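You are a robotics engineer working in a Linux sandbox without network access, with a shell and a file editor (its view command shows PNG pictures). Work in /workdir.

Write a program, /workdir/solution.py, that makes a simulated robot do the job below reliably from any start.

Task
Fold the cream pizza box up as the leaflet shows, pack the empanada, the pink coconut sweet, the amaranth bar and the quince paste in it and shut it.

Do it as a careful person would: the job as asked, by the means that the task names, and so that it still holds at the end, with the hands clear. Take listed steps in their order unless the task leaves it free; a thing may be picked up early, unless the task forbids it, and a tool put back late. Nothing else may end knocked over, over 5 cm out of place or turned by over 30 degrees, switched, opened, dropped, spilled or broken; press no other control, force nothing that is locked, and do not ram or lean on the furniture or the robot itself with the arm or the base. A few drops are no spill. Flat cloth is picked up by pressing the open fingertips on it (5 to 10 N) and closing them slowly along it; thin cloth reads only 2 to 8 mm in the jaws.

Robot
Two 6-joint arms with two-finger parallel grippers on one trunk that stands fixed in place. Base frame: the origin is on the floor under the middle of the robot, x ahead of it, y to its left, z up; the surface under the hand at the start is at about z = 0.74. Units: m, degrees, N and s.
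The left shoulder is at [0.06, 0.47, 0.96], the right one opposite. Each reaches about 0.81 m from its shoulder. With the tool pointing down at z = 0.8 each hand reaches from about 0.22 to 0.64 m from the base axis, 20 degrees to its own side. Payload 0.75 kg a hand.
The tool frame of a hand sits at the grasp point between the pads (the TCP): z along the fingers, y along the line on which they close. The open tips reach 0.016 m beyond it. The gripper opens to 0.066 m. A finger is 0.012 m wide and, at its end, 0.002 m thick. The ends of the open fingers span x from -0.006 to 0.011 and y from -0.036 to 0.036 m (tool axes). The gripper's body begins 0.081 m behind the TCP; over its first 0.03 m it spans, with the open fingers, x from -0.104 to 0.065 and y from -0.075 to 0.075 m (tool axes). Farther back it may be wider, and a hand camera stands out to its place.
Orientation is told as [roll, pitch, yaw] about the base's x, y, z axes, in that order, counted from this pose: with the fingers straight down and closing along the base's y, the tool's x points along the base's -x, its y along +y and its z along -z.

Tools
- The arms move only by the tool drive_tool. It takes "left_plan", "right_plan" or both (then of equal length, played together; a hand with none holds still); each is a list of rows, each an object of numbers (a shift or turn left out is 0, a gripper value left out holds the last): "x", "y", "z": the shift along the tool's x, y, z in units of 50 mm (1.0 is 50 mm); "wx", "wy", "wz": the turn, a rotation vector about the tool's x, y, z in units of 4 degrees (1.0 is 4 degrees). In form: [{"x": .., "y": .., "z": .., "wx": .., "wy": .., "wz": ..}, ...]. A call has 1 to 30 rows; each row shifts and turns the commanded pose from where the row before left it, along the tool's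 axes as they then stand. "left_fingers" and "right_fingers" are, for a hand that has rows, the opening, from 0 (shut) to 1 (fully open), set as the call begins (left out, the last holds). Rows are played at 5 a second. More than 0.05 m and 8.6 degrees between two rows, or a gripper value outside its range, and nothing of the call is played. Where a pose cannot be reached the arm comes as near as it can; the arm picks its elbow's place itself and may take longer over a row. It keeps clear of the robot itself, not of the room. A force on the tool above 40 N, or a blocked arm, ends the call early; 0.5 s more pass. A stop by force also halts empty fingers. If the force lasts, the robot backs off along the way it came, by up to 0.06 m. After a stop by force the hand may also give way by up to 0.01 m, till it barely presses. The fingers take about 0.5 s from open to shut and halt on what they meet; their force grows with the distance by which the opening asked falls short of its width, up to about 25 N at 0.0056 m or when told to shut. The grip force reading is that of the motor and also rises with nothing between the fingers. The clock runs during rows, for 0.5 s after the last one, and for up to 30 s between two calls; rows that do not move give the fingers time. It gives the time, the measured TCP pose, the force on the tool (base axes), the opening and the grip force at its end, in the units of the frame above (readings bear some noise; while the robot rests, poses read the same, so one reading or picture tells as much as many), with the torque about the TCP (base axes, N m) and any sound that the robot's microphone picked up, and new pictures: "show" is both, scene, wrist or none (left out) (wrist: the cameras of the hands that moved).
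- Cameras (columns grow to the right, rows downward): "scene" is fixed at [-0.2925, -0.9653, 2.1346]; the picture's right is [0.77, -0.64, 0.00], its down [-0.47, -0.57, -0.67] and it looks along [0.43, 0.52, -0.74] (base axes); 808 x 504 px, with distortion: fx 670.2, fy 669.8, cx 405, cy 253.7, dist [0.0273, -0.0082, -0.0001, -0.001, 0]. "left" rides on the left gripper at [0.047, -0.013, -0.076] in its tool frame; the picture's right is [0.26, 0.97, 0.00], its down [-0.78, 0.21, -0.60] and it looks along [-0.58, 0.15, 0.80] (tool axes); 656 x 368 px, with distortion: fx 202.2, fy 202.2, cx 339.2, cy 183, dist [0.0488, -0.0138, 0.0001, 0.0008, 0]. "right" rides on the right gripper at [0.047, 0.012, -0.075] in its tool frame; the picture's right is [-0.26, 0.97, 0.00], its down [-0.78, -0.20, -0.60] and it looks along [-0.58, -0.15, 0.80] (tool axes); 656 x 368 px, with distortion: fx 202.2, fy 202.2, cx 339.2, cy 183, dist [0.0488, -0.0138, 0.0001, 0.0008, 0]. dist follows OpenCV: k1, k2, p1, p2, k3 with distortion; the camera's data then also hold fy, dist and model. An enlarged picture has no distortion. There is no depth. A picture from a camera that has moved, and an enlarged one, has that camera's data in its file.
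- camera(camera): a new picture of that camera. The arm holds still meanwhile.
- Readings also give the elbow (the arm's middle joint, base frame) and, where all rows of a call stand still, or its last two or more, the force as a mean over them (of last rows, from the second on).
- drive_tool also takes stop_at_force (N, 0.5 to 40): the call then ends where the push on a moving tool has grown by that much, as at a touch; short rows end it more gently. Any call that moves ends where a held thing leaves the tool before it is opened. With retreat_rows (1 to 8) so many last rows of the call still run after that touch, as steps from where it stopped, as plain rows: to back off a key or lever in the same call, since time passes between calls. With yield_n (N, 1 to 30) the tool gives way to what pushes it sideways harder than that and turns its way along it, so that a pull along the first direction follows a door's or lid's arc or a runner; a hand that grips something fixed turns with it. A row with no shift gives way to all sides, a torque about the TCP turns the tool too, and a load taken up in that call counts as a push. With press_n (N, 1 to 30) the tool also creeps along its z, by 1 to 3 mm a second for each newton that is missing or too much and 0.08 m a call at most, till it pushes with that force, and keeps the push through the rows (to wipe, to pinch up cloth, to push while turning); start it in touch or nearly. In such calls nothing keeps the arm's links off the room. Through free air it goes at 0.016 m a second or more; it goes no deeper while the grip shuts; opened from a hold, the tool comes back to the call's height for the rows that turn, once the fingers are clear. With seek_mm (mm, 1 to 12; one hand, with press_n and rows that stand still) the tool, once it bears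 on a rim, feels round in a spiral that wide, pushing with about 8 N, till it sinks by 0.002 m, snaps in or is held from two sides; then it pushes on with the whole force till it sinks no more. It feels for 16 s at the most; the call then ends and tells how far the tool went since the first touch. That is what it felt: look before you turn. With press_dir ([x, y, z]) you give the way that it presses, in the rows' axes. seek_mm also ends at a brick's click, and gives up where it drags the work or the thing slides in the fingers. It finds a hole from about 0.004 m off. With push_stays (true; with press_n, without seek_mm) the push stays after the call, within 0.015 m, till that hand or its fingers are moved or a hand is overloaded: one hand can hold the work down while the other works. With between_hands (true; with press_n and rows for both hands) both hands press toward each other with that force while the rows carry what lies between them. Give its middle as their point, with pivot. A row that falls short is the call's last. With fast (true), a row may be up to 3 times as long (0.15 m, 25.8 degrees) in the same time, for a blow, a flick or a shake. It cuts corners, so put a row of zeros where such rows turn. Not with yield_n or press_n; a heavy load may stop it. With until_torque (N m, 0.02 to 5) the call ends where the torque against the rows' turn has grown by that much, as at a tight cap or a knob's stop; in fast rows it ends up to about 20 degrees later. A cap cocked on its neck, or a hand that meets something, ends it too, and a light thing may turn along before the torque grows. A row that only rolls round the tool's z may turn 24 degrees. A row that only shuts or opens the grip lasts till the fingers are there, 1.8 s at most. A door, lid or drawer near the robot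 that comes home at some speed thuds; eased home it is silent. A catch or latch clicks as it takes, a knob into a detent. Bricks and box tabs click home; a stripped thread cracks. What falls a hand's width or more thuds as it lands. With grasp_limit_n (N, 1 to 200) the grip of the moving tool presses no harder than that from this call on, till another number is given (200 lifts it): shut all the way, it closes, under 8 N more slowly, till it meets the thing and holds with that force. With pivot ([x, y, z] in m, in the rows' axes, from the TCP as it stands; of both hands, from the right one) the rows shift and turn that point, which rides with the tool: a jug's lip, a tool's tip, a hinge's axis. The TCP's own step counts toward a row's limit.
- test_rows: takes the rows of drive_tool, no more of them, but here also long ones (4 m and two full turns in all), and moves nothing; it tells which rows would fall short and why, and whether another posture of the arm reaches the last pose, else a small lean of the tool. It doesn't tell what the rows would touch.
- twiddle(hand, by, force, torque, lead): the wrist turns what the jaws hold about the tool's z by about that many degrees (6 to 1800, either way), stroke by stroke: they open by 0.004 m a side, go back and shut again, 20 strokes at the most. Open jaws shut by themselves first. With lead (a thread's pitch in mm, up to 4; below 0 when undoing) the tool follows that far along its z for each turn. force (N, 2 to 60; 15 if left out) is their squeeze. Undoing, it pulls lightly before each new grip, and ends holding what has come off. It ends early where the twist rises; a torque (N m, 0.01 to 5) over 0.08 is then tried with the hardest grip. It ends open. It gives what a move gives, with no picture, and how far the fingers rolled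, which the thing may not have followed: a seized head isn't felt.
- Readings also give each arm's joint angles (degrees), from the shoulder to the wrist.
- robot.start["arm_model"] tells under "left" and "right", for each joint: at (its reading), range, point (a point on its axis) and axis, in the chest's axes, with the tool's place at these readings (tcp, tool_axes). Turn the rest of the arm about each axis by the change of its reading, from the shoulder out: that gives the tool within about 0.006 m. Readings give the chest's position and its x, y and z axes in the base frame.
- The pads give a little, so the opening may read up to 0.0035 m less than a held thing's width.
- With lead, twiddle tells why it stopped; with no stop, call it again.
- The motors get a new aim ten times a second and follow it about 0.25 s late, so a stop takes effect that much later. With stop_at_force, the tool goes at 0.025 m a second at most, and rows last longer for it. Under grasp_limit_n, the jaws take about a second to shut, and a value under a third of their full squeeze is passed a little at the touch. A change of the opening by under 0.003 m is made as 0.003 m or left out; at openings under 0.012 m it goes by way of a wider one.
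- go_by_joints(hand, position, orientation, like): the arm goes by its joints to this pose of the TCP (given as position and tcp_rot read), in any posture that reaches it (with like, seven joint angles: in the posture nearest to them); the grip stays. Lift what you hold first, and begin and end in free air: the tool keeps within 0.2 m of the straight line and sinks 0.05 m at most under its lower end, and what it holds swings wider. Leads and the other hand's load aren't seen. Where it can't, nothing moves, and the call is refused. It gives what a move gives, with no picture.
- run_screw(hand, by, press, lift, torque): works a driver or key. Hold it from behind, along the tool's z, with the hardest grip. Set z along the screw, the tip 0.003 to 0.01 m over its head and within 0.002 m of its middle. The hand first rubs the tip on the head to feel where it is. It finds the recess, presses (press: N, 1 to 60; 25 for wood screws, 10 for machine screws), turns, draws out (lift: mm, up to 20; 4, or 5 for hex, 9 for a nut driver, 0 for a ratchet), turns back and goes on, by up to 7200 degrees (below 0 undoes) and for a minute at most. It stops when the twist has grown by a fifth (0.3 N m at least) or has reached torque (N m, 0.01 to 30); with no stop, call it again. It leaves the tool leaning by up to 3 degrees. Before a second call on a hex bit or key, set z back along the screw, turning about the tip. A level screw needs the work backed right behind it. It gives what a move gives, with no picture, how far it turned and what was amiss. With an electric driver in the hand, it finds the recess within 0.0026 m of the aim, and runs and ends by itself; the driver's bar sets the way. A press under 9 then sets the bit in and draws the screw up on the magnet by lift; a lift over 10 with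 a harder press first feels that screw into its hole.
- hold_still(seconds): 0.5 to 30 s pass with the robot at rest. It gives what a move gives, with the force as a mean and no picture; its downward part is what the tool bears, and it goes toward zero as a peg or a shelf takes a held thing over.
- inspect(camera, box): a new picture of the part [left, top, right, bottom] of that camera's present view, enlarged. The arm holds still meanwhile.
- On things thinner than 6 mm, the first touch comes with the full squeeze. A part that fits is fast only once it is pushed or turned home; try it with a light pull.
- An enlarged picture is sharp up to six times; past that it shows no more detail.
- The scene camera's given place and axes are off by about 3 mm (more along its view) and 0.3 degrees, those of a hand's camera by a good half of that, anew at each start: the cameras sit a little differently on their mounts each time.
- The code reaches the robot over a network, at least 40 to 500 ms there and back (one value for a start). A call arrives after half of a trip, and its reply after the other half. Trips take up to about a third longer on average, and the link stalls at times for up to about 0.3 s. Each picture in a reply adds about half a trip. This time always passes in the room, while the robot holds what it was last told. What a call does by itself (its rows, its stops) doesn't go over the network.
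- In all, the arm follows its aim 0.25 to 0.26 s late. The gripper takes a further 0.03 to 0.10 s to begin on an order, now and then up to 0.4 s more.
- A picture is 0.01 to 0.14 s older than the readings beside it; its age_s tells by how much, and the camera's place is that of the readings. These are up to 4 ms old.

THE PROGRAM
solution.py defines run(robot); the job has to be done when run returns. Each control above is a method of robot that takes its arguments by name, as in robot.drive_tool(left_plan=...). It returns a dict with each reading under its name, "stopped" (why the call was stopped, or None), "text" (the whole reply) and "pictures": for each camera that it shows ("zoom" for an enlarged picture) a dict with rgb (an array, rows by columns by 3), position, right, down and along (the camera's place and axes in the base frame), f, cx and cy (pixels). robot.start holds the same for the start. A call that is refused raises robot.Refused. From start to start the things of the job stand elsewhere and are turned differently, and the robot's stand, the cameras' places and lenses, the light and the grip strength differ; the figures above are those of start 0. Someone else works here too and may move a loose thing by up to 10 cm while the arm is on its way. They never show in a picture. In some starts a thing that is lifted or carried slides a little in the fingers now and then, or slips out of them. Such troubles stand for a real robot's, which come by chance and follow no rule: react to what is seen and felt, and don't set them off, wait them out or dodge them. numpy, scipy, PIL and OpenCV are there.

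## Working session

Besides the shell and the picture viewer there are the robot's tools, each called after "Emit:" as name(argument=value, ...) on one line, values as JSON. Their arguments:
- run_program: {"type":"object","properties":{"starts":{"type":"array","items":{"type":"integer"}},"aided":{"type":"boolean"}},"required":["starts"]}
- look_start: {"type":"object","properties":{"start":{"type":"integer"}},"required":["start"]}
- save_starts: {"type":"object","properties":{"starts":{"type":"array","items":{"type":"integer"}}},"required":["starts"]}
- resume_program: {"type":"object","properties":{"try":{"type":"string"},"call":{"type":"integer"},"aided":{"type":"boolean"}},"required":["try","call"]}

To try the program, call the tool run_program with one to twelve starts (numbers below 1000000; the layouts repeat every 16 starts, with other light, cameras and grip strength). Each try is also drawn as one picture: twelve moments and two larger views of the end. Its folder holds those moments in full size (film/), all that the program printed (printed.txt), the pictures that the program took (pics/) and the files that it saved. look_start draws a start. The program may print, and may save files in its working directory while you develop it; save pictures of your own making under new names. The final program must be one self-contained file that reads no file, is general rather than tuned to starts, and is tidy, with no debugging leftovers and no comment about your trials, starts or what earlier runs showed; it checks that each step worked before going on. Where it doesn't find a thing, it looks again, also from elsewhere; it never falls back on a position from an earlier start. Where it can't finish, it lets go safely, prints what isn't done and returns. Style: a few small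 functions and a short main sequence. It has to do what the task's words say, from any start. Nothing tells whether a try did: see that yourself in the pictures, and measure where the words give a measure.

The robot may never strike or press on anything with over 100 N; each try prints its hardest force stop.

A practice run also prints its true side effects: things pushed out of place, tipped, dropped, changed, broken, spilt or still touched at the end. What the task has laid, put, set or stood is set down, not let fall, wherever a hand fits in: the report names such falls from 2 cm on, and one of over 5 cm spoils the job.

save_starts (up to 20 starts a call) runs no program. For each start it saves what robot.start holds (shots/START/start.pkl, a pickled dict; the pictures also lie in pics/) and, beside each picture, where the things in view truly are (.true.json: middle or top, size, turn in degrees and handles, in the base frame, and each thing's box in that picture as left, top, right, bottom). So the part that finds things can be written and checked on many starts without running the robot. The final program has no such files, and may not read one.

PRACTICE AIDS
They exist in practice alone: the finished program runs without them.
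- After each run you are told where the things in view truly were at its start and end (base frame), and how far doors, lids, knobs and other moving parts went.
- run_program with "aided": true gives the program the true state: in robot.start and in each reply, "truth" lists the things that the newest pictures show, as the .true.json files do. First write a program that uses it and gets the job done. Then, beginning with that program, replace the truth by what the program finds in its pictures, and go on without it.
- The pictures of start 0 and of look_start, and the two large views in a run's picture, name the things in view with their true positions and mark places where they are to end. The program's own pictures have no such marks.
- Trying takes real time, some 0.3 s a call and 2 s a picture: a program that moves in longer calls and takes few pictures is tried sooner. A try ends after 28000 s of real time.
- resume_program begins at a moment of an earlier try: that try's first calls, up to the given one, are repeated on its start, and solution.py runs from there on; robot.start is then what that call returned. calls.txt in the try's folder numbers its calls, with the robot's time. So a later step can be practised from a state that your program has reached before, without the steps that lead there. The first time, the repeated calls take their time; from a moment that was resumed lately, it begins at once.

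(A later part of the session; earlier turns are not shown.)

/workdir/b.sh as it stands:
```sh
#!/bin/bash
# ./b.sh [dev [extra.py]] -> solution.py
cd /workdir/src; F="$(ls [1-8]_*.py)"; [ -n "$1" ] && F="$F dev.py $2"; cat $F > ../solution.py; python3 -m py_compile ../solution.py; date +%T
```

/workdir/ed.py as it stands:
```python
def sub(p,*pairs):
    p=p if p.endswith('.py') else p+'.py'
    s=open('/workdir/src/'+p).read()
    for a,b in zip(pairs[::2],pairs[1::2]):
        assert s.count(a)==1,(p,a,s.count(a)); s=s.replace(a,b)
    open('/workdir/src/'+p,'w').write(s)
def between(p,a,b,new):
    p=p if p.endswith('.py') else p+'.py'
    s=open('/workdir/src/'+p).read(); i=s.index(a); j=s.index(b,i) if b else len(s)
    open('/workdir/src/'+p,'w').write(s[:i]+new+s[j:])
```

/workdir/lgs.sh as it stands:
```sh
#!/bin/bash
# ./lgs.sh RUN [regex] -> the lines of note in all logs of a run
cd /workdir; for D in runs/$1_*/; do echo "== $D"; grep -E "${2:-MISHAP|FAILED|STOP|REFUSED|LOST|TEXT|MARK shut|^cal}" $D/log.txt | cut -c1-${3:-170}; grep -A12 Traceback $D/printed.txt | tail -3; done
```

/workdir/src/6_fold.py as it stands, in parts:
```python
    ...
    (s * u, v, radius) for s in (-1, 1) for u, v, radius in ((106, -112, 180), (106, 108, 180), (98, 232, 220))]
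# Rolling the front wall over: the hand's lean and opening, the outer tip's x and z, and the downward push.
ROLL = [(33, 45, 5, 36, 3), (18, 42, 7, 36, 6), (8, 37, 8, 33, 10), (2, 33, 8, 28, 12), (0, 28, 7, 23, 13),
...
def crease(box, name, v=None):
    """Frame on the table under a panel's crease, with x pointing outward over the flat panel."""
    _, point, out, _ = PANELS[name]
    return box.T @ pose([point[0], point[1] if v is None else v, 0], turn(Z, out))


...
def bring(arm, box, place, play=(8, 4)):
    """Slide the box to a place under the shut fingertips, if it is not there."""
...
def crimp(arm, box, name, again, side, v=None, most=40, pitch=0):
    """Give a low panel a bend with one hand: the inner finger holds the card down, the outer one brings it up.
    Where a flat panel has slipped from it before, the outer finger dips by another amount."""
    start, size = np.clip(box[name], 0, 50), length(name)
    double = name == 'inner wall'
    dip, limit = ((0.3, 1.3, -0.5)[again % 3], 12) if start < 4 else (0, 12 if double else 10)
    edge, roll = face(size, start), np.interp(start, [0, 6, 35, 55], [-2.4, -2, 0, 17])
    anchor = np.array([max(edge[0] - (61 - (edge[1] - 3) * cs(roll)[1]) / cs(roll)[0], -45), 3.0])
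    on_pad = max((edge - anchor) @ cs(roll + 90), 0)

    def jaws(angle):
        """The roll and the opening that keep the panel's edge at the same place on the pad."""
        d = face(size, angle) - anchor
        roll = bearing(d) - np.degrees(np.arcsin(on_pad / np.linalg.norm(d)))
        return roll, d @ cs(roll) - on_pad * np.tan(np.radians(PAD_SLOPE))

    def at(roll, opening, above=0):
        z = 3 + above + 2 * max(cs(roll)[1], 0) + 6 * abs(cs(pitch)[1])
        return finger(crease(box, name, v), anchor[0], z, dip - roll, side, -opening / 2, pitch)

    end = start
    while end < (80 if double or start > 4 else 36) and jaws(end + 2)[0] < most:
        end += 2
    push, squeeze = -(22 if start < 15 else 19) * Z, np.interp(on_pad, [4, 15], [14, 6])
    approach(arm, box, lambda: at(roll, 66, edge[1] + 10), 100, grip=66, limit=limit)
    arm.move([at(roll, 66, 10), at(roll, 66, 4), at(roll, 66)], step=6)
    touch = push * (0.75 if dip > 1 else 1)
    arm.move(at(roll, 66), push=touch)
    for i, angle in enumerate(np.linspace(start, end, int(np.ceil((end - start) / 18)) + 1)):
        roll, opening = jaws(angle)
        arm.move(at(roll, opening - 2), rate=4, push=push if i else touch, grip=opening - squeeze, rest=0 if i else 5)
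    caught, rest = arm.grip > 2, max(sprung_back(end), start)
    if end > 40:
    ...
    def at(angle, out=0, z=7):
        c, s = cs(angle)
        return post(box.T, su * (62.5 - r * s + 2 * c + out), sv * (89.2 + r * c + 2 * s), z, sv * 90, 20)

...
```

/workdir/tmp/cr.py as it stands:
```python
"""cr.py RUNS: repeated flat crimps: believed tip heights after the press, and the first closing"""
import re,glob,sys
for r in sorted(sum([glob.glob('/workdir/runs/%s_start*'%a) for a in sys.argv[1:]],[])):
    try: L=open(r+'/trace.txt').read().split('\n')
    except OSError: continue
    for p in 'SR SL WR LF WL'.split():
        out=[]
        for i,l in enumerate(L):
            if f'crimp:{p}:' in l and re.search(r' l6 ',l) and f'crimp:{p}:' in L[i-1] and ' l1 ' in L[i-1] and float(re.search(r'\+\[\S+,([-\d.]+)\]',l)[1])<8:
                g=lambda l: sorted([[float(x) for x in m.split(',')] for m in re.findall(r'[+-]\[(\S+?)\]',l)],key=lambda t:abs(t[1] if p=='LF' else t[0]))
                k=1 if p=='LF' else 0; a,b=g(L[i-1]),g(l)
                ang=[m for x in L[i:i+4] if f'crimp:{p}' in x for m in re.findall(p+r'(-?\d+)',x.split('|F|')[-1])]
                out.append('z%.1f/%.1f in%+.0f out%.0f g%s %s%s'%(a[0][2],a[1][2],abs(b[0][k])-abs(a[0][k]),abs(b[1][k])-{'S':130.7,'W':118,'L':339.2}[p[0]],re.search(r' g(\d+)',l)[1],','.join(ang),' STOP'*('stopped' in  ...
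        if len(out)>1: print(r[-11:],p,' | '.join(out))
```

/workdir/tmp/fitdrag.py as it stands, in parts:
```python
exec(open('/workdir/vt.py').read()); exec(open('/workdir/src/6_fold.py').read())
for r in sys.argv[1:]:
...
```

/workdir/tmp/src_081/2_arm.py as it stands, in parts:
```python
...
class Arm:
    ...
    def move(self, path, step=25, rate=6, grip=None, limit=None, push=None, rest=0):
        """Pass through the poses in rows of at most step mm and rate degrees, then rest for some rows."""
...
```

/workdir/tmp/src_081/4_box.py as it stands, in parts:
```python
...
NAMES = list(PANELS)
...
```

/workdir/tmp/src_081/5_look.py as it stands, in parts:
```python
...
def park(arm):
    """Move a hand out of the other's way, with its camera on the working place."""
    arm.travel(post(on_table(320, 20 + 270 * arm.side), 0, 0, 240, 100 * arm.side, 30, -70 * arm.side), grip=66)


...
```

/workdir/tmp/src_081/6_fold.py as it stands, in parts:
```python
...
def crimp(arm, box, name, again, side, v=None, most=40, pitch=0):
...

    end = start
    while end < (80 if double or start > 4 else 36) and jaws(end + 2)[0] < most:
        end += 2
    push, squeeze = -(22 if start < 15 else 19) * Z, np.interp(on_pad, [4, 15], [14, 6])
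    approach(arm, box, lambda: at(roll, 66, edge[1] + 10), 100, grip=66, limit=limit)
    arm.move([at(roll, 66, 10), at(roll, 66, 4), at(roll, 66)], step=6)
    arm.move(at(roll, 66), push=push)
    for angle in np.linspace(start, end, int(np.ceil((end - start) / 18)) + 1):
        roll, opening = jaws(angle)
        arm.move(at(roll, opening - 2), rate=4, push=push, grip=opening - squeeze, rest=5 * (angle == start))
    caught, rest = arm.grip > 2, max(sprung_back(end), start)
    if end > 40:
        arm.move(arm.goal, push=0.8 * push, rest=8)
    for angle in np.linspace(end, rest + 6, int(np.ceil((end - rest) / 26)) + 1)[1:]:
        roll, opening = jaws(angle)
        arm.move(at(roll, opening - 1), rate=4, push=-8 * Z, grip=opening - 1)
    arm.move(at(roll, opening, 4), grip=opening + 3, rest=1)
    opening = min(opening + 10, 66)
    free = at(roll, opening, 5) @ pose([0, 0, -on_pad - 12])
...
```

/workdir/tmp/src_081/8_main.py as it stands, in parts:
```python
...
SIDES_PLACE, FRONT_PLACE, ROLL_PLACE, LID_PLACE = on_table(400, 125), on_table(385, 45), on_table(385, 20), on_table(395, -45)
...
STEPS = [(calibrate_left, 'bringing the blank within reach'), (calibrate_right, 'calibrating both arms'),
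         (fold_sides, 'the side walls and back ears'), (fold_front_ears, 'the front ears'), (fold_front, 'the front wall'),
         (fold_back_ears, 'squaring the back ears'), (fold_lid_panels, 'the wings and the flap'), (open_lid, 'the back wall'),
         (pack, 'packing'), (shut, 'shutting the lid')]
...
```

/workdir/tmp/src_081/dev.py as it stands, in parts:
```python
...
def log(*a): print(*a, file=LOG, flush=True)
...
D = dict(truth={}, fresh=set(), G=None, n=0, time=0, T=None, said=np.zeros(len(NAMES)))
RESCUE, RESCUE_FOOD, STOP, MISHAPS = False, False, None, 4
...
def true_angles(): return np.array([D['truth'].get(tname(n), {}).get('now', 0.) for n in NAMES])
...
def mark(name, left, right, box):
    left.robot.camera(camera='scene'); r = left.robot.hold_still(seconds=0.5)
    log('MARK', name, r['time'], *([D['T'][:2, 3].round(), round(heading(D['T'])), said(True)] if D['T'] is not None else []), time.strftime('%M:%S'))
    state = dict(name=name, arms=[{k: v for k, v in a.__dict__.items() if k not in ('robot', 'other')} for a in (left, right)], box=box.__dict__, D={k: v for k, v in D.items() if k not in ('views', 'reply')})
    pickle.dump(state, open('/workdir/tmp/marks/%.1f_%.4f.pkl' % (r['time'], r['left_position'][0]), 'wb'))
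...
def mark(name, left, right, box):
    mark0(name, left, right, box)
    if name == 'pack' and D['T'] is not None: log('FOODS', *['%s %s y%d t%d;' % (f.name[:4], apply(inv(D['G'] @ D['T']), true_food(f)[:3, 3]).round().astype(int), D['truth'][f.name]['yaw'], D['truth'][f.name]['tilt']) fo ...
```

```bash
cd /workdir; ./lgs.sh 082 'MISHAP|FAILED|STOP.*force|REFUSED|BLOCKED|FOODS' 200
```

```text
== runs/082_start202/
FOODS empa [-33  38   3] y-89 t0; amar [29 40  3] y-89 t0; pink [-28 -34   3] y152 t0; quin [ 30 -36   3] y-89 t0;
== runs/082_start204/
FOODS empa [-32  37   3] y-89 t0; amar [32 37  3] y-91 t0; pink [-28 -38   3] y-103 t0; quin [ 30 -38   3] y-92 t0;
== runs/082_start208/
  STOP crimp:IW stopped in row 4 (right hand): the force on the tool passed its limit 
MISHAP the right hand was stopped play:260<move:251<crimp:903<bend:1420<fold_front_ears:1460 IW12 SL78 FL-12 BL62 SR78 FR-12 BR62
FOODS empa [-33  36   3] y-87 t0; amar [29 39  3] y-87 t0; pink [-28 -34   3] y-93 t0; quin [ 30 -36   3] y-88 t0;
== runs/082_start209/
MISHAP the left wing does not stay folded bend:1421<fold_lid_panels:1494 FW89 WT87 IW92 LF12 SL89 FL90 BL90 SR89 FR90 BR88 WR11
FOODS empa [-34  37   3] y-88 t0; amar [31 40  3] y-89 t0; pink [-28 -37   3] y-162 t0; quin [ 30 -37   3] y-89 t0;
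== runs/082_start211/
  STOP crimp:IW stopped in row 4 (right hand): the force on the tool passed its limit 
MISHAP the right hand was stopped play:260<move:251<crimp:903<bend:1420<fold_front_ears:1460 IW26 SL78 FL-10 BL64 SR78 FR-12 BR63
FOODS empa [-33  33   3] y-90 t0; amar [28 36  3] y-90 t0; pink [-27 -35   3] y-155 t0; quin [ 31 -37   3] y-90 t0;
== runs/082_start212/
FOODS empa [-34  36   3] y92 t0; amar [28 38  3] y92 t0; pink [-27 -34   3] y-39 t0; quin [ 30 -38   3] y92 t0;
== runs/082_start213/
FOODS empa [-33  38   3] y91 t0; amar [31 39  3] y90 t0; pink [-27 -34   3] y40 t0; quin [ 32 -36   3] y91 t0;
== runs/082_start214/
FOODS empa [-34  31   3] y92 t0; amar [30 39  3] y-90 t0; pink [-28 -33   3] y-74 t0; quin [ 30 -36   3] y-91 t0;
== runs/082_start215/
FOODS empa [-34  36   3] y-89 t0; amar [28 38  3] y-89 t0; pink [-30 -32   3] y-176 t0; quin [ 30 -31   3] y-89 t0;
== runs/082_start220/
FOODS empa [-34  37   3] y-88 t0; amar [30 40  3] y-90 t0; pink [-28 -33   3] y-102 t0; quin [ 31 -38   3] y-89 t0;
== runs/082_start221/
FOODS empa [-32  33   3] y91 t0; amar [31 42  3] y90 t0; pink [-27 -38   3] y118 t0; quin [ 30 -41   3] y-90 t0;
== runs/082_start222/
  BLOCKED
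FOODS empa [-33  31   3] y91 t0; amar [30 39  3] y-88 t0; pink [-29 -37   3] y-59 t0; quin [ 31 -40   3] y91 t0;
```

```bash
cd /workdir && python3 tmp/cr.py 082; for s in 208 211; do echo == $s; grep -n 'crimp:IW' runs/082_start$s/trace.txt | grep -vE ' r(1[0-9]|2[0-9]|30) .*w6[0-9]' | cut -c1-170 | head -24; done
```

```text
82_start204 SL z3.1/-0.0 in+0 out3 g11  | z3.1/-1.1 in+0 out5 g10  | z3.1/0.8 in+0 out-2 g10 17,34,12
82_start208 WL z2.8/-0.1 in+0 out0 g10  | z4.4/0.1 in+10 out4 g7 14,6 | z2.8/0.5 in-1 out-1 g9 21,36,50
82_start209 SR z3.2/0.2 in+1 out0 g12  | z4.8/0.6 in+15 out0 g4 13,4 | z3.3/1.3 in+1 out-1 g12 21,28,13
82_start209 WL z3.3/0.3 in+0 out-2 g10 16,0 | z4.5/0.3 in+10 out1 g6  | z2.9/0.8 in+0 out0 g12 1,0 | z3.1/0.3 in+0 out-2 g12 16,1 | z4.1/0.2 in+9 out-1 g5 15,30,9
82_start211 SR z3.9/0.6 in+3 out-1 g10  | z4.3/0.4 in+9 out-1 g6 12,28,7 | z3.3/0.3 in+0 out-2 g10 8,25,39,47
82_start222 SR z3.3/0.4 in+1 out-1 g10 16,1 | z4.2/0.2 in+7 out-1 g11 15,28,8 | z3.3/1.0 in+0 out-1 g10 26,42,56
== 208
167: 453.7 crimp:IW:738 r3 +[-1,-130,14.3] -[-1,-196,11.4] w66.0 g0 F[0,0,4] |F|4/14  
168: 454.9 crimp:IW:898 r3 +[-1,-130,4.5] -[-1,-196,1.6] w66.0 g0 F[-2,-1,9] |F|9/13  
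169: 455.8 crimp:IW:900 r1 +[-1,-130,4.3] -[-1,-196,1.4] w66.0 g0 F[6,9,22] |F|25/11  
170: 457.6 crimp:IW:903 r6 +[-0,-136,3.9] -[-1,-194,1.3] w57.8 g7 F[-4,-8,22] |F|24/13  
171: 459.0 crimp:IW:903 r4 +[-0,-136,4.4] -[-1,-189,13.8] w53.8 g10 F[-9,-15,20] |F|27/14 WT7 IW7 
172: 460.5 crimp:IW:903 r4 +[-0,-135,4.4] -[-1,-184,25.5] w53.0 g10 F[-10,-20,23] |F|32/13 WT14 IW15 
173: 462.3 crimp:IW:903 r4 +[1,-139,6.0] -[0,-176,34.4] w46.6 g0 F[8,13,-1] |F|15/2 WT0 IW12 stopped in row 4 (right hand): the force
191: 508.5 crimp:IW:738 r3 +[-1,-129,24.2] -[-0,-195,22.3] w66.0 g0 F[3,3,4] |F|5/12  
192: 509.9 crimp:IW:898 r4 +[-1,-130,4.6] -[-1,-196,2.7] w66.0 g0 F[0,1,5] |F|5/12  
193: 510.8 crimp:IW:900 r1 +[-1,-130,4.2] -[-2,-196,2.1] w66.0 g0 F[2,0,18] |F|18/10  
194: 512.6 crimp:IW:903 r6 +[-1,-130,4.0] -[-2,-189,2.2] w59.3 g10 F[-6,-10,18] |F|21/11  
195: 514.0 crimp:IW:903 r4 +[-1,-130,4.5] -[-2,-187,14.7] w58.1 g9 F[-8,-13,19] |F|24/11 WT5 IW22 
196: 516.0 crimp:IW:903 r4 +[-2,-133,4.8] -[-2,-182,25.9] w53.5 g10 F[-6,-10,23] |F|25/11 WT9 IW33 
197: 517.6 crimp:IW:903 r4 +[-2,-134,5.1] -[-2,-174,34.6] w49.9 g8 F[-16,-25,23] |F|37/11 WT7 IW50 
198: 520.0 crimp:IW:906 r9 +[-2,-139,5.4] -[-2,-176,33.1] w45.8 g10 F[-1,-3,17] |F|17/15 WT4 IW52 
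199: 521.2 crimp:IW:909 r3 +[-1,-136,4.5] -[-1,-184,29.6] w54.5 g0 F[9,11,8] |F|16/14 WT1 IW24 box400,55,1 
200: 522.4 crimp:IW:909 r3 +[-1,-136,4.4] -[-2,-189,21.9] w56.2 g0 F[10,10,7] |F|15/13  
201: 523.5 crimp:IW:910 r2 +[-2,-133,5.5] -[-3,-191,24.7] w61.2 g0 F[6,8,-7] |F|12/13  
202: 525.3 crimp:IW:913 r6 +[-7,-124,56.7] -[-7,-187,77.3] w66.0 g0 F[-2,-3,-7] |F|8/12  
203: 526.7 crimp:IW:915 r4 +[-7,-203,73.9] -[-7,-266,94.1] w66.0 g0 F[11,13,-3] |F|17/14  
204: 527.6 crimp:IW:745 r1 +[-7,-204,73.6] -[-8,-267,93.8] w66.0 g0 F[10,12,-4] |F|15/13  
205: 530.1 crimp:IW:734 r6 +[-2,-124,84.2] -[-2,-190,83.1] w66.0 g0 F[-10,-12,2] |F|16/12  
206: 532.2 crimp:IW:738 r3 +[-0,-126,31.5] -[-0,-192,30.4] w66.0 g0 F[2,5,5] |F|7/12  
207: 533.8 crimp:IW:898 r5 +[-1,-127,4.5] -[-0,-193,3.6] w66.0 g0 F[-3,-2,6] |F|7/12  
== 211
215: 516.0 crimp:IW:738 r3 +[-1,-129,13.2] -[-1,-195,10.1] w66.1 g0 F[2,3,4] |F|6/15  
216: 517.2 crimp:IW:898 r3 +[-1,-130,4.4] -[-1,-196,1.5] w66.1 g0 F[-3,-4,7] |F|9/13  
217: 518.0 crimp:IW:900 r1 +[-1,-130,4.2] -[-1,-196,1.3] w65.7 g0 F[6,9,20] |F|23/12  
218: 519.7 crimp:IW:903 r6 +[-1,-135,3.6] -[-2,-189,1.1] w54.7 g10 F[-5,-10,21] |F|24/13  
219: 521.2 crimp:IW:903 r4 +[-1,-134,4.0] -[-2,-188,13.4] w54.0 g11 F[-7,-11,19] |F|23/14 WT7 IW7 
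220: 523.1 crimp:IW:903 r4 +[-1,-138,4.7] -[-1,-184,24.9] w49.8 g10 F[-8,-19,22] |F|30/14 WT13 IW15 
221: 524.5 crimp:IW:903 r4 +[-1,-138,4.8] -[-1,-176,34.5] w48.6 g10 F[-14,-24,24] |F|37/13 WT9 IW35 
222: 526.8 crimp:IW:906 r9 +[-1,-138,4.9] -[-2,-176,34.8] w48.6 g10 F[-12,-24,18] |F|32/15  
223: 528.5 crimp:IW:909 r5 +[-1,-135,4.6] -[-1,-187,24.9] w56.6 g0 F[7,6,8] |F|13/16 WT1 IW14 
224: 529.5 crimp:IW:910 r2 +[-2,-131,6.9] -[-3,-189,29.6] w62.7 g0 F[8,11,-6] |F|16/16  
225: 531.0 crimp:IW:913 r5 +[-3,-125,50.5] -[-3,-186,74.2] w65.7 g0 F[-0,-2,-7] |F|8/14  
226: 532.4 crimp:IW:915 r4 +[-2,-203,71.0] -[-2,-265,94.7] w65.7 g0 F[9,11,-4] |F|15/14  
227: 533.2 crimp:IW:745 r1 +[-2,-204,71.0] -[-2,-265,94.7] w65.7 g0 F[8,12,-4] |F|15/14  
228: 535.5 crimp:IW:734 r6 +[-2,-128,81.9] -[-2,-194,80.3] w65.7 g0 F[6,9,-3] |F|11/14  
229: 537.4 crimp:IW:738 r3 +[-2,-129,25.2] -[-2,-195,23.5] w65.7 g0 F[0,2,4] |F|5/13  
230: 538.8 crimp:IW:898 r4 +[-2,-130,4.3] -[-1,-195,2.6] w65.7 g0 F[-1,-0,6] |F|6/14  
231: 539.5 crimp:IW:900 r1 +[-2,-130,3.8] -[-2,-195,1.9] w65.4 g0 F[4,5,20] |F|21/12  
232: 541.3 crimp:IW:903 r6 +[-2,-130,3.7] -[-2,-187,2.1] w57.8 g12 F[-2,-3,22] |F|22/13  
233: 543.2 crimp:IW:903 r4 +[-2,-133,4.2] -[-2,-185,14.2] w53.6 g8 F[-8,-12,20] |F|25/12 WT5 IW26 
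234: 544.5 crimp:IW:903 r4 +[-1,-134,4.5] -[-2,-180,25.1] w50.5 g6 F[-11,-19,23] |F|32/11 WT9 IW37 
235: 546.5 crimp:IW:903 r4 +[-1,-139,5.9] -[-2,-176,35.0] w46.7 g0 F[7,7,6] |F|11/3 WT2 IW49 box382,48,0 stopped in row 4 (right hand): the force
```

```bash
cd /workdir && grep -n 'crimp:WL' runs/082_start209/trace.txt | grep -E ':(898|900|903|906|909) ' | cut -c1-150; echo; grep -n 'crimp:WL' runs/082_start213/trace.txt | grep -E ':(898|900|903|906|909) ' | cut -c1-150; grep ^cal runs/082_start209/log.txt; ls runs/081_start209; cat runs/081_start209/printed.txt
```

```text
386: 928.1 crimp:WL:898 l3 +[-60,239,4.1] -[-126,239,1.1] w66.1 g0 F[2,-2,6] |F|6/2  
387: 929.0 crimp:WL:900 l1 +[-60,239,3.3] -[-126,239,0.3] w65.5 g0 F[3,-4,18] |F|19/2  
388: 930.8 crimp:WL:903 l6 +[-60,239,3.0] -[-116,240,0.3] w56.3 g10 F[-8,3,20] |F|22/2  
389: 932.3 crimp:WL:903 l4 +[-60,239,3.2] -[-115,240,11.9] w55.4 g11 F[-10,7,18] |F|22/2 WL16 
390: 933.8 crimp:WL:903 l4 +[-62,239,3.6] -[-101,239,18.8] w42.3 g0 F[-9,5,14] |F|18/2 WL0 box392,-42,2 
391: 935.0 crimp:WL:909 l3 +[-60,239,3.6] -[-116,240,15.3] w57.1 g0 F[5,-9,4] |F|11/2  box395,-42,2 
398: 947.1 crimp:WL:898 l3 +[-57,239,4.7] -[-123,239,0.5] w66.1 g0 F[3,-1,8] |F|9/1  
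399: 948.0 crimp:WL:900 l1 +[-58,239,4.5] -[-123,239,0.3] w65.5 g0 F[4,-3,17] |F|18/2  
400: 949.8 crimp:WL:903 l6 +[-68,239,2.9] -[-119,239,0.2] w50.5 g6 F[-13,4,21] |F|25/2  
401: 951.3 crimp:WL:903 l4 +[-69,239,3.5] -[-114,240,9.8] w45.2 g0 F[-10,5,17] |F|20/2  box397,-42,2 
402: 952.7 crimp:WL:903 l4 +[-69,238,3.6] -[-110,239,19.1] w44.4 g0 F[-12,6,16] |F|21/2  
403: 954.0 crimp:WL:909 l3 +[-68,239,3.6] -[-125,240,14.5] w58.3 g0 F[6,-10,4] |F|13/2  box404,-43,2 
410: 966.0 crimp:WL:898 l3 +[-60,240,3.7] -[-126,240,1.7] w66.1 g0 F[2,-2,5] |F|5/1  
411: 966.9 crimp:WL:900 l1 +[-60,240,2.9] -[-126,240,0.8] w66.1 g0 F[2,-2,18] |F|18/1  
412: 968.7 crimp:WL:903 l6 +[-60,240,3.0] -[-118,241,1.3] w57.7 g12 F[-4,4,18] |F|19/1 WL1 
413: 970.3 crimp:WL:903 l4 +[-60,240,3.5] -[-110,240,12.0] w51.3 g0 F[-7,5,15] |F|17/1 WL0 
414: 972.3 crimp:WL:903 l4 +[-60,240,3.8] -[-100,240,20.3] w43.8 g0 F[-6,4,16] |F|17/1  
415: 973.5 crimp:WL:909 l3 +[-59,240,3.6] -[-115,241,16.2] w57.7 g0 F[7,-8,4] |F|12/1  
441:1026.7 crimp:WL:898 l3 +[-61,239,3.3] -[-127,239,0.7] w66.1 g0 F[-0,1,5] |F|5/2  
442:1027.6 crimp:WL:900 l1 +[-60,239,3.1] -[-126,239,0.3] w65.8 g0 F[7,-7,23] |F|25/3  
443:1029.4 crimp:WL:903 l6 +[-60,239,2.9] -[-116,240,0.2] w56.5 g12 F[-9,6,19] |F|22/2  box399,-47,2 
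444:1030.9 crimp:WL:903 l4 +[-60,239,3.3] -[-115,240,12.0] w55.7 g11 F[-11,5,17] |F|21/3 WL16 
445:1032.3 crimp:WL:903 l4 +[-61,239,3.6] -[-102,240,19.0] w44.1 g0 F[-8,5,14] |F|17/2 WL1 
446:1033.6 crimp:WL:909 l3 +[-60,239,3.5] -[-116,240,15.4] w57.7 g0 F[6,-10,4] |F|12/2  
453:1045.8 crimp:WL:898 l3 +[-59,239,4.2] -[-125,239,0.4] w65.8 g0 F[1,-2,4] |F|5/1  
454:1046.6 crimp:WL:900 l1 +[-59,239,4.1] -[-125,239,0.2] w65.8 g0 F[5,-5,21] |F|22/1  
455:1048.5 crimp:WL:903 l6 +[-68,239,3.1] -[-117,239,0.5] w49.0 g5 F[-9,5,16] |F|19/2  
456:1050.0 crimp:WL:903 l4 +[-68,239,3.3] -[-116,239,10.5] w48.1 g5 F[-11,6,17] |F|21/2 WL15 
457:1051.5 crimp:WL:903 l4 +[-68,238,3.8] -[-112,239,20.3] w47.0 g6 F[-15,7,19] |F|25/2 WL30 
458:1052.7 crimp:WL:909 l3 +[-68,238,3.5] -[-124,239,14.3] w57.7 g0 F[5,-10,5] |F|12/1 WL9 box406,-48,2 

378: 986.3 crimp:WL:898 l3 +[-59,240,3.6] -[-124,240,0.7] w65.8 g0 F[-1,-1,11] |F|11/2  
379: 987.2 crimp:WL:900 l1 +[-59,240,3.5] -[-124,240,0.6] w65.5 g0 F[4,-5,25] |F|26/1  
380: 989.1 crimp:WL:903 l6 +[-61,240,3.0] -[-117,240,0.5] w56.4 g9 F[-13,8,23] |F|28/2  
381: 991.2 crimp:WL:903 l4 +[-61,239,3.3] -[-116,240,12.6] w55.4 g10 F[-13,10,23] |F|28/1 WL17 
382: 992.8 crimp:WL:903 l4 +[-61,239,3.5] -[-111,240,23.1] w53.8 g10 F[-16,9,22] |F|29/1 WL34 
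383: 994.1 crimp:WL:909 l3 +[-61,240,3.6] -[-117,240,15.0] w57.7 g0 F[3,-7,7] |F|10/1 WL11 box399,-38,-0 
cal left [ 0.4  0.3  0.3 -2.   0.2 -0.9] [-1.6  1.1 -0.2 -0.   0.1  0.1] [-1.3  4.6  0.1]
cal left [ 0.5  0.1  0.4 -1.9  0.2 -0.9] [-1.5  1.  -0.  -0.   0.   0. ] [-2.4  4.3  0.1]
cal right [-1.1  0.  -0.1  3.6  2.5 -0.3] [-0.7  0.5  2.2  0.1  0.   0. ] [-2.4  4.3  0. ]
calls.txt
film
film.png
pics
printed.txt
solution.py
fold_lid_panels: the left wing does not stay folded
fold_lid_panels: the left wing does not stay folded
The box is folded, packed and shut.
```

```bash
cd /workdir && cat src/x_crimp.py src/x_stop.py at.sh; ls tmp/marks | wc -l; grep MARK runs/082_start209/log.txt | cut -c1-100; grep -n -i 'hold_still' runs/082_start209/calls.txt | cut -c1-100 | head -40
```

```text
def fold_lid_panels(left, right, box):
    bring(left, box, LID_PLACE)
    park(right)
    box.working = ['left wing']
    for k in VARIANTS:
        crimp(left, box, 'left wing', **dict(dict(side=-1, v=240), **k)); log('VARIANT', k, true_angles()[NAMES.index('left wing')])
        if true_angles()[NAMES.index('left wing')] > 5: break
VARIANTS = [dict(), dict(dip=-1.0), dict(v=225), dict(grip=13), dict(dip=1.3), dict(dip=2.5), dict(pitch=5)]
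STEPS[6] = (fold_lid_panels, ''); STOP, MISHAPS = 'fold_lid_panels', 0
STOP, MISHAPS = 'fold_front', 0
#!/bin/bash
cd /workdir; for D in $(ls -td runs/*/); do t=$(grep "^MARK $1 " $D/log.txt 2>/dev/null | tail -1 | cut -d' ' -f3); if [ -n "$t" ]; then echo $(basename $D) $(awk -v t=$t '$4=="hold_still" && ($2-t)^2<0.02 {print $1}' $D/calls.txt); break; fi; done
590
MARK calibrate_left 121.5 [402. 114.] 0  47:16
MARK calibrate_right 173.3 [402. 114.] 0  48:08
MARK fold_sides 448.8 [407. 116.] -1 SL75 BL77 SR75 FR-11 BR75 54:51
MARK fold_front_ears 670.5 [386.  40.] 0 FW6 IW87 SL82 FL78 BL62 SR83 FR78 BR67 00:38
MARK fold_front 786.9 [389.  24.] 0 FW89 WT87 IW92 SL89 FL90 BL62 SR89 FR90 BR67 03:55
MARK fold_back_ears 843.5 [388.  24.] 0 FW89 WT87 IW92 SL89 FL90 BL90 SR89 FR90 BR88 05:30
MARK fold_lid_panels 1181.5 [407. -47.] 1 FW89 WT87 IW92 LF61 SL89 FL90 BL96 WL93 SR89 FR90 BR94 WR9
MARK open_lid 1274.5 [404. -51.] 1 FW89 WT87 IW92 BW43 LID7 LF61 SL89 FL90 BL90 WL93 SR89 FR90 BR88 
MARK pack 1484.9 [404. -51.] 1 FW89 WT87 IW92 BW43 LID7 LF61 SL89 FL90 BL90 WL93 SR89 FR90 BR88 WR96
MARK shut 1575.0 [405. -54.] 1 FW89 WT87 IW92 BW87 LID92 LF88 SL89 FL90 BL89 WL92 SR89 FR90 BR89 WR9
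61:61 121.5 s hold_still
89:89 173.3 s hold_still
190:190 338.9 s hold_still
219:219 394.9 s hold_still
231:231 420.9 s hold_still
243:243 441.6 s hold_still
250:250 448.8 s hold_still
334:334 571.9 s hold_still
353:353 602.3 s hold_still
381:381 663.3 s hold_still
387:387 670.5 s hold_still
416:416 727.4 s hold_still
458:458 786.9 s hold_still
476:476 816.5 s hold_still
490:490 837.4 s hold_still
496:496 843.5 s hold_still
675:675 1103.9 s hold_still
694:694 1133.4 s hold_still
716:716 1170.0 s hold_still
723:723 1181.5 s hold_still
740:740 1217.7 s hold_still
756:756 1262.4 s hold_still
765:765 1274.5 s hold_still
903:903 1484.9 s hold_still
945:945 1570.7 s hold_still
951:951 1575.0 s hold_still
```

```bash
cd /workdir && cp tmp/src_081/6_fold.py src/6_fold.py && cat > tmp/e.py <<'EOF'
from ed import *
sub('6_fold.py',
 "dip, limit = ((0.3, 1.3, -0.5)[again % 3], 12) if start < 4 else (0, 12 if double else 10)",
 "dip, limit = BITES[again % len(BITES)] if start < 4 else (0, 12 if double else 10)",
 "# Rolling the front wall over:",
 "# Ways to catch a flat panel's edge, tried in turn: the outer finger's dip and the grip force.\nBITES = [(0.3, 12), (1.3, 12), (-0.5, 12)]\n# Rolling the front wall over:")
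EOF
PYTHONPATH=. python3 tmp/e.py
cat > src/x_crimp.py <<'EOF'

def fold_lid_panels(left, right, box):
    if not D.get('ready'):
        bring(left, box, LID_PLACE)
        park(right)
        D['ready'] = True
        mark('fold_back_ears', left, right, box)
    for name, side, v, variants in (('left wing', -1, 240, VARIANTS), ('right wing', 1, 240, VARIANTS[-1:]), ('flap', 1, None, VARIANTS[-1:])):
        box.working = [name]
        for k in variants:
            BITES[:] = [k]
            crimp(left, box, name, 0, side, v); log('VARIANT', name, k, true_angles()[NAMES.index(name)])
            if true_angles()[NAMES.index(name)] > 5: break
VARIANTS = [(0.3, 12), (0.3, 9), (0.3, 16)]
STEPS[6] = (fold_lid_panels, ''); STOP, MISHAPS = 'fold_lid_panels', 0
EOF
./b.sh dev x_crimp.py
```

```text
09:27:36
```

Emit:
resume_program(try="082_start209", call=496, aided=true)

```text
start 209: the program ran to its end; ended at 946 s after 73 calls; force stops 0; side effects: none; picture: runs/083_start209/film.png
truly, at the start (base frame, m): cream pizza box middle [0.428, 0.063, 0.741], turned 1.0 degrees; empanada middle [0.444, -0.359, 0.759], turned -163.0 degrees; cream pizza box inside top [0.428, 0.065, 0.743], turned 1.0 degrees; pink coconut sweet middle [0.413, -0.279, 0.759], turned 107.0 degrees; amaranth bar middle [0.512, -0.249, 0.758], turned -167.0 degrees; quince paste middle [0.542, -0.328, 0.758], turned -159.0 degrees; sweets board middle [0.478, -0.303, 0.744], turned 107.0 degrees; cream pizza box left side middle [0.322, 0.062, 0.741], turned to 0.0 degrees (shut 90.0, open 0.0); cream pizza box left front ear middle [0.323, -0.05, 0.741], turned to -0.0 degrees (shut 90.0, open 0.0); cream pizza box front wall middle [0.429, -0.048, 0.741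], turned to -0.0 degrees (shut 90.0, open 0.0); cream pizza box wall top middle [0.429, -0.076, 0.741], turned to -0.0 degrees (shut 90.0, open 0.0); cream pizza box left back ear middle [0.321, 0.173, 0.741], turned to 0.0 degrees (shut 90.0, open 0.0); cream pizza box inner wall middle [0.43, -0.103, 0.741], turned to 0.0 degrees (shut 90.0, open 0.0); cream pizza box back wall middle [0.427, 0.175, 0.741], turned to -0.0 degrees (shut 90.0, open 0.0); cream pizza box right side middle [0.534, 0.065, 0.741], turned to 0.0 degrees (shut 90.0, open 0.0); cream pizza box right front ear middle [0.535, -0.048, 0.741], turned to -0.0 degrees (shut 90.0, open 0.0)
truly, at the end (base frame, m): cream pizza box middle [0.395, -0.052, 0.742], turned 1.0 degrees; empanada middle [0.444, -0.359, 0.759], turned -163.0 degrees; cream pizza box inside top [0.395, -0.051, 0.743], turned 1.0 degrees; pink coconut sweet middle [0.413, -0.279, 0.759], turned 107.0 degrees; amaranth bar middle [0.512, -0.249, 0.758], turned -167.0 degrees; quince paste middle [0.542, -0.328, 0.758], turned -159.0 degrees; cream pizza box lid middle [0.391, 0.165, 0.741], turned to 0.0 degrees (shut 90.0, open 0.0); cream pizza box lid flap middle [0.39, 0.266, 0.745], turned to 9.7 degrees (shut 90.0, open 0.0); cream pizza box right lid wing middle [0.487, 0.17, 0.744], turned to 6.6 degrees (shut 90.0, open 0.0); cream pizza box left lid wing middle [0.295, 0.167, 0.743], turned to 5.3 degrees (shut 90.0, open 0.0); cream pizza box back wall middle [0.393, 0.059, 0.742], turned to -0.0 degrees (shut 90.0, open 0.0); cream pizza box right back ear middle [0.448, 0.033, 0.766], turned to 88.1 degrees (shut 90.0, open 0.0); cream pizza box left back ear middle [0.339, 0.03, 0.766], turned to 89.5 degrees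 (shut 90.0, open 0.0); cream pizza box wall top middle [0.396, -0.136, 0.791], turned to 87.2 degrees (shut 90.0, open 0.0); cream pizza box left side middle [0.313, -0.054, 0.766], turned to 89.2 degrees (shut 90.0, open 0.0); cream pizza box right side middle [0.477, -0.051, 0.766], turned to 89.3 degrees (shut 90.0, open 0.0)
truly, parts that move: cream pizza box left side turns from 90 (shut) to 0 (open) degrees: 0 at the start, 0 to 138 on the way, 89.2 at the end; cream pizza box left front ear turns from 90 (shut) to 0 (open) degrees: -0 at the start, -13.7 to 135 on the way, 89.6 at the end; cream pizza box front wall turns from 90 (shut) to 0 (open) degrees: -0 at the start, -0.1 to 91.3 on the way, 89.4 at the end; cream pizza box wall top turns from 90 (shut) to 0 (open) degrees: -0 at the start, -0 to 88.8 on the way, 87.2 at the end; cream pizza box left back ear turns from 90 (shut) to 0 (open) degrees: 0 at the start, -7 to 152.9 on the way, 89.5 at the end; cream pizza box inner wall turns from 90 (shut) to 0 (open) degrees: 0 at the start, -0.1 to 148.3 on the way, 91.9 at the end; cream pizza box back wall turns from 90 (shut) to 0 (open) degrees: -0 at the start, -0.1 to 0.1 on the way, -0 at the end; cream pizza box right side turns from 90 (shut) to 0 (open) degrees: 0 at the start, 0 to 139.1 on the way, 89.3 at the end
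```

```bash
cd /workdir && cat runs/083_start209/log.txt | cut -c1-150; grep -n 'crimp:' runs/083_start209/trace.txt | grep -E ':(90[0-9]) ' | cut -c1-150; grep hold_still runs/083_start209/calls.txt | tail -3
```

```text
63 bring  moved [2 7 1]
MARK fold_back_ears 873.6 [397. -42.] 0 FW89 WT87 IW92 SL89 FL90 BL90 SR89 FR90 BR88 48:20
65 crimp:WL WL5
VARIANT left wing (0.3, 12) 5.3
67 crimp:WR WR7
VARIANT right wing (0.3, 16) 6.6
69 crimp:LF LF10 moved [ 0 -9  0]
VARIANT flap (0.3, 16) 9.7
MARK fold_lid_panels 945.6 [395. -52.] 1 FW89 WT87 IW92 LF10 SL89 FL90 BL90 WL5 SR89 FR90 BR88 WR7 50:08
18: 885.5 crimp:WL:900 l3 +[-61,240,4.0] -[-126,240,1.0] w65.5 g0 F[1,-0,5] |F|5/4  
19: 886.4 crimp:WL:901 l1 +[-61,240,3.2] -[-126,241,0.2] w65.3 g0 F[1,-1,16] |F|16/4  
20: 888.2 crimp:WL:904 l6 +[-61,240,3.1] -[-116,241,0.4] w55.4 g10 F[-9,8,21] |F|24/3  
21: 890.0 crimp:WL:904 l3 +[-61,240,3.3] -[-116,241,8.5] w55.1 g11 F[-10,7,17] |F|21/4 WL11 
22: 891.8 crimp:WL:904 l3 +[-61,240,3.5] -[-114,241,15.7] w53.9 g12 F[-11,6,18] |F|22/3 WL22 
23: 893.6 crimp:WL:904 l3 +[-63,240,3.6] -[-103,240,19.1] w43.2 g0 F[-9,5,13] |F|16/3 WL5 
31: 907.8 crimp:WR:900 l3 +[122,239,1.1] -[56,239,4.2] w66.1 g0 F[2,-2,3] |F|4/2  
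32: 908.7 crimp:WR:901 l1 +[122,239,0.4] -[56,239,3.3] w65.8 g0 F[12,-7,22] |F|26/3  
33: 910.6 crimp:WR:904 l6 +[118,239,0.7] -[60,240,3.3] w57.7 g12 F[15,-8,15] |F|23/2  box397,-41,0 
34: 912.6 crimp:WR:904 l4 +[116,239,11.5] -[60,240,3.4] w56.8 g16 F[18,-10,15] |F|25/3 WR16 
35: 914.5 crimp:WR:904 l4 +[103,239,17.9] -[63,240,3.4] w42.6 g0 F[9,-8,17] |F|21/2 WR7 box396,-40,1 
43: 930.6 crimp:LF:900 l3 +[-3,344,0.7] -[-3,278,4.0] w65.5 g0 F[-0,-2,7] |F|7/1  
44: 931.5 crimp:LF:901 l1 +[-3,344,0.3] -[-3,279,3.6] w65.0 g0 F[6,-5,21] |F|23/1  
45: 933.3 crimp:LF:904 l6 +[-3,337,0.4] -[-3,283,3.0] w54.8 g16 F[-11,10,22] |F|26/1  box395,-41,1 
46: 934.6 crimp:LF:904 l3 +[-3,336,11.6] -[-3,283,3.5] w53.9 g14 F[-11,12,19] |F|25/1 LF16 
47: 936.5 crimp:LF:904 l4 +[-1,330,18.7] -[-1,290,3.7] w42.3 g0 F[-10,12,19] |F|25/1 LF10 box395,-45,1 
496 843.5 s hold_still
516 873.6 s hold_still
568 945.6 s hold_still
```

```bash
cd /workdir && cat > tmp/e.py <<'EOF'
from ed import *
sub('6_fold.py',
 "100, grip=66, limit=limit)", "100, grip=66, limit=12 if start < 4 else limit)",
 """    for angle in np.linspace(start, end, int(np.ceil((end - start) / 18)) + 1):
        roll, opening = jaws(angle)
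        arm.move(at(roll, opening - 2), rate=4, push=push, grip=opening - squeeze, rest=5 * (angle == start))
""",
 """    arm.move(at(roll, jaws(start)[1] - 2), push=push, grip=jaws(start)[1] - squeeze, rest=5)
    for angle in np.linspace(start, end, int(np.ceil((end - start) / 18)) + 1)[1:]:
        roll, opening = jaws(angle)
        arm.move(at(roll, opening - 2), rate=4, push=push, grip=opening - squeeze, limit=limit)
""")
EOF
PYTHONPATH=. python3 tmp/e.py; sed -n '/^def crimp/,/caught, rest/p' src/6_fold.py; sed -i 's/^VARIANTS = .*/VARIANTS = [(0.3, 7)]/' src/x_crimp.py; ./b.sh dev x_crimp.py
```

```text
def crimp(arm, box, name, again, side, v=None, most=40, pitch=0):
    """Give a low panel a bend with one hand: the inner finger holds the card down, the outer one brings it up.
    Where a flat panel has slipped from it before, the outer finger dips by another amount."""
    start, size = np.clip(box[name], 0, 50), length(name)
    double = name == 'inner wall'
    dip, limit = BITES[again % len(BITES)] if start < 4 else (0, 12 if double else 10)
    edge, roll = face(size, start), np.interp(start, [0, 6, 35, 55], [-2.4, -2, 0, 17])
    anchor = np.array([max(edge[0] - (61 - (edge[1] - 3) * cs(roll)[1]) / cs(roll)[0], -45), 3.0])
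    on_pad = max((edge - anchor) @ cs(roll + 90), 0)

    def jaws(angle):
        """The roll and the opening that keep the panel's edge at the same place on the pad."""
        d = face(size, angle) - anchor
        roll = bearing(d) - np.degrees(np.arcsin(on_pad / np.linalg.norm(d)))
        return roll, d @ cs(roll) - on_pad * np.tan(np.radians(PAD_SLOPE))

    def at(roll, opening, above=0):
        z = 3 + above + 2 * max(cs(roll)[1], 0) + 6 * abs(cs(pitch)[1])
        return finger(crease(box, name, v), anchor[0], z, dip - roll, side, -opening / 2, pitch)

    end = start
    while end < (80 if double or start > 4 else 36) and jaws(end + 2)[0] < most:
        end += 2
    push, squeeze = -(22 if start < 15 else 19) * Z, np.interp(on_pad, [4, 15], [14, 6])
    approach(arm, box, lambda: at(roll, 66, edge[1] + 10), 100, grip=66, limit=12 if start < 4 else limit)
    arm.move([at(roll, 66, 10), at(roll, 66, 4), at(roll, 66)], step=6)
    arm.move(at(roll, 66), push=push)
    arm.move(at(roll, jaws(start)[1] - 2), push=push, grip=jaws(start)[1] - squeeze, rest=5)
    for angle in np.linspace(start, end, int(np.ceil((end - start) / 18)) + 1)[1:]:
        roll, opening = jaws(angle)
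        arm.move(at(roll, opening - 2), rate=4, push=push, grip=opening - squeeze, limit=limit)
    caught, rest = arm.grip > 2, max(sprung_back(end), start)
09:51:07
```

```bash
cd /workdir && cat > tmp/e.py <<'EOF'
from ed import *
sub('6_fold.py',
 "    arm.move(at(roll, jaws(start)[1] - 2), push=push, grip=jaws(start)[1] - squeeze, rest=5)\n",
 "    roll, opening = jaws(start)\n    arm.move(at(roll, opening - 2), push=push, grip=opening - squeeze, rest=5)\n")
EOF
PYTHONPATH=. python3 tmp/e.py; ./b.sh dev x_crimp.py
cat > xc.sh <<'EOF'
#!/bin/bash
cd /workdir; D=$(ls -td runs/*/ | head -1); grep -E 'VARIANT|MISHAP' $D/log.txt | cut -c1-150; grep 'crimp:' $D/trace.txt | grep -E ':(90[3-7]) ' | cut -c8-140
EOF
chmod +x xc.sh
```

```text
09:51:17
```

Emit:
resume_program(try="083_start209", call=516, aided=true)

```text
start 209: the program ran to its end; ended at 945 s after 53 calls; force stops 0; side effects: none; picture: runs/084_start209/film.png
truly, at the start (base frame, m): cream pizza box middle [0.428, 0.063, 0.741], turned 1.0 degrees; empanada middle [0.444, -0.359, 0.759], turned -163.0 degrees; cream pizza box inside top [0.428, 0.065, 0.743], turned 1.0 degrees; pink coconut sweet middle [0.413, -0.279, 0.759], turned 107.0 degrees; amaranth bar middle [0.512, -0.249, 0.758], turned -167.0 degrees; quince paste middle [0.542, -0.328, 0.758], turned -159.0 degrees; sweets board middle [0.478, -0.303, 0.744], turned 107.0 degrees; cream pizza box left side middle [0.322, 0.062, 0.741], turned to 0.0 degrees (shut 90.0, open 0.0); cream pizza box left front ear middle [0.323, -0.05, 0.741], turned to -0.0 degrees (shut 90.0, open 0.0); cream pizza box front wall middle [0.429, -0.048, 0.741], turned to -0.0 degrees (shut 90.0, open 0.0); cream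 pizza box wall top middle [0.429, -0.076, 0.741], turned to -0.0 degrees (shut 90.0, open 0.0); cream pizza box left back ear middle [0.321, 0.173, 0.741], turned to 0.0 degrees (shut 90.0, open 0.0); cream pizza box inner wall middle [0.43, -0.103, 0.741], turned to 0.0 degrees (shut 90.0, open 0.0); cream pizza box back wall middle [0.427, 0.175, 0.741], turned to -0.0 degrees (shut 90.0, open 0.0); cream pizza box right side middle [0.534, 0.065, 0.741], turned to 0.0 degrees (shut 90.0, open 0.0); cream pizza box right front ear middle [0.535, -0.048, 0.741], turned to -0.0 degrees (shut 90.0, open 0.0)
truly, at the end (base frame, m): cream pizza box middle [0.394, -0.043, 0.742], turned 0.0 degrees; empanada middle [0.444, -0.359, 0.759], turned -163.0 degrees; cream pizza box inside top [0.394, -0.041, 0.743], turned 0.0 degrees; pink coconut sweet middle [0.413, -0.279, 0.759], turned 107.0 degrees; amaranth bar middle [0.512, -0.249, 0.758], turned -167.0 degrees; quince paste middle [0.542, -0.328, 0.758], turned -159.0 degrees; cream pizza box lid middle [0.394, 0.175, 0.741], turned to 0.0 degrees (shut 90.0, open 0.0); cream pizza box lid flap middle [0.394, 0.276, 0.745], turned to 10.9 degrees (shut 90.0, open 0.0); cream pizza box right lid wing middle [0.49, 0.178, 0.742], turned to 0.1 degrees (shut 90.0, open 0.0); cream pizza box left lid wing middle [0.298, 0.178, 0.742], turned to 0.2 degrees (shut 90.0, open 0.0); cream pizza box back wall middle [0.394, 0.069, 0.742], turned to -0.0 degrees (shut 90.0, open 0.0); cream pizza box right back ear middle [0.449, 0.042, 0.766], turned to 88.3 degrees (shut 90.0, open 0.0); cream pizza box left back ear middle [0.34, 0.041, 0.766], turned to 89.7 degrees (shut 90.0, open 0.0); cream pizza box right side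 middle [0.476, -0.042, 0.766], turned to 89.3 degrees (shut 90.0, open 0.0); cream pizza box left side middle [0.313, -0.043, 0.766], turned to 89.2 degrees (shut 90.0, open 0.0); cream pizza box wall top middle [0.395, -0.126, 0.791], turned to 87.2 degrees (shut 90.0, open 0.0)
truly, parts that move: cream pizza box left side turns from 90 (shut) to 0 (open) degrees: 0 at the start, 0 to 89.2 on the way, 89.2 at the end; cream pizza box left front ear turns from 90 (shut) to 0 (open) degrees: -0 at the start, -0 to 89.6 on the way, 89.6 at the end; cream pizza box front wall turns from 90 (shut) to 0 (open) degrees: -0 at the start, -0 to 89.4 on the way, 89.4 at the end; cream pizza box wall top turns from 90 (shut) to 0 (open) degrees: -0 at the start, -0 to 87.2 on the way, 87.2 at the end; cream pizza box left back ear turns from 90 (shut) to 0 (open) degrees: 0 at the start, 0 to 89.9 on the way, 89.7 at the end; cream pizza box inner wall turns from 90 (shut) to 0 (open) degrees: 0 at the start, 0 to 91.9 on the way, 91.9 at the end; cream pizza box back wall turns from 90 (shut) to 0 (open) degrees: -0 at the start, -0.1 to -0 on the way, -0 at the end; cream pizza box right side turns from 90 (shut) to 0 (open) degrees: 0 at the start, 0 to 89.3 on the way, 89.3 at the end
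```

```bash
cd /workdir && ./xc.sh
```

```text
VARIANT left wing (0.3, 7) 0.2
VARIANT right wing (0.3, 7) 0.1
VARIANT flap (0.3, 7) 10.9
crimp:WL:903 l6 +[-61,240,3.1] -[-117,241,0.4] w55.7 g10 F[-10,8,19] |F|22/4  
crimp:WL:906 l3 +[-61,240,3.2] -[-116,241,8.1] w55.7 g6 F[-10,7,18] |F|22/4 WL11 
crimp:WL:906 l3 +[-61,240,3.7] -[-105,241,13.7] w45.5 g0 F[-5,4,13] |F|14/4 WL0 
crimp:WL:906 l3 +[-61,240,3.6] -[-103,241,19.4] w44.7 g0 F[-8,4,14] |F|16/2  
crimp:WR:903 l6 +[118,240,0.5] -[59,240,3.3] w59.4 g11 F[6,-2,14] |F|16/2  
crimp:WR:906 l4 +[105,240,9.2] -[59,240,3.2] w46.1 g0 F[5,-1,19] |F|20/2  box395,-39,0 
crimp:WR:906 l4 +[100,240,18.3] -[59,241,3.6] w43.5 g0 F[9,-8,18] |F|22/2  
crimp:LF:903 l6 +[-2,338,0.7] -[-2,281,3.3] w56.5 g10 F[-12,11,22] |F|27/1  box395,-38,0 
crimp:LF:906 l3 +[-2,336,12.4] -[-2,281,3.5] w55.7 g6 F[-11,12,19] |F|25/1 LF17 
crimp:LF:906 l4 +[-2,331,22.9] -[-2,281,3.8] w53.9 g6 F[-12,15,22] |F|29/2 LF33 
```

```bash
cd /workdir && cp tmp/src_081/6_fold.py src/6_fold.py && cat > tmp/e.py <<'EOF'
from ed import *
sub('6_fold.py',
 "dip, limit = ((0.3, 1.3, -0.5)[again % 3], 12) if start < 4 else (0, 12 if double else 10)",
 "dip, inward = BITES[again % len(BITES)] if start < 4 else (0, 0)",
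 "100, grip=66, limit=limit)", "100, grip=66, limit=12 if double or start < 4 else 10)",
 """        arm.move(at(roll, opening - 2), rate=4, push=push, grip=opening - squeeze, rest=5 * (angle == start))
""",
 """        arm.move(at(roll, opening - 2), rate=4, push=push - (angle > start) * inward * crease(box, name)[:3, 0],
                 grip=opening - squeeze, rest=5 * (angle == start))
""",
 "# Rolling the front wall over:",
 "# Ways to catch a flat panel's edge, tried in turn: the outer finger's dip and the grip force.\nBITES = [(0.3, 0), (1.3, 0), (-0.5, 0)]\n# Rolling the front wall over:")
EOF
PYTHONPATH=. python3 tmp/e.py; sed -i 's/^VARIANTS = .*/VARIANTS = [(0.3, 5)]/' src/x_crimp.py; ./b.sh dev x_crimp.py
```

```text
09:54:53
```

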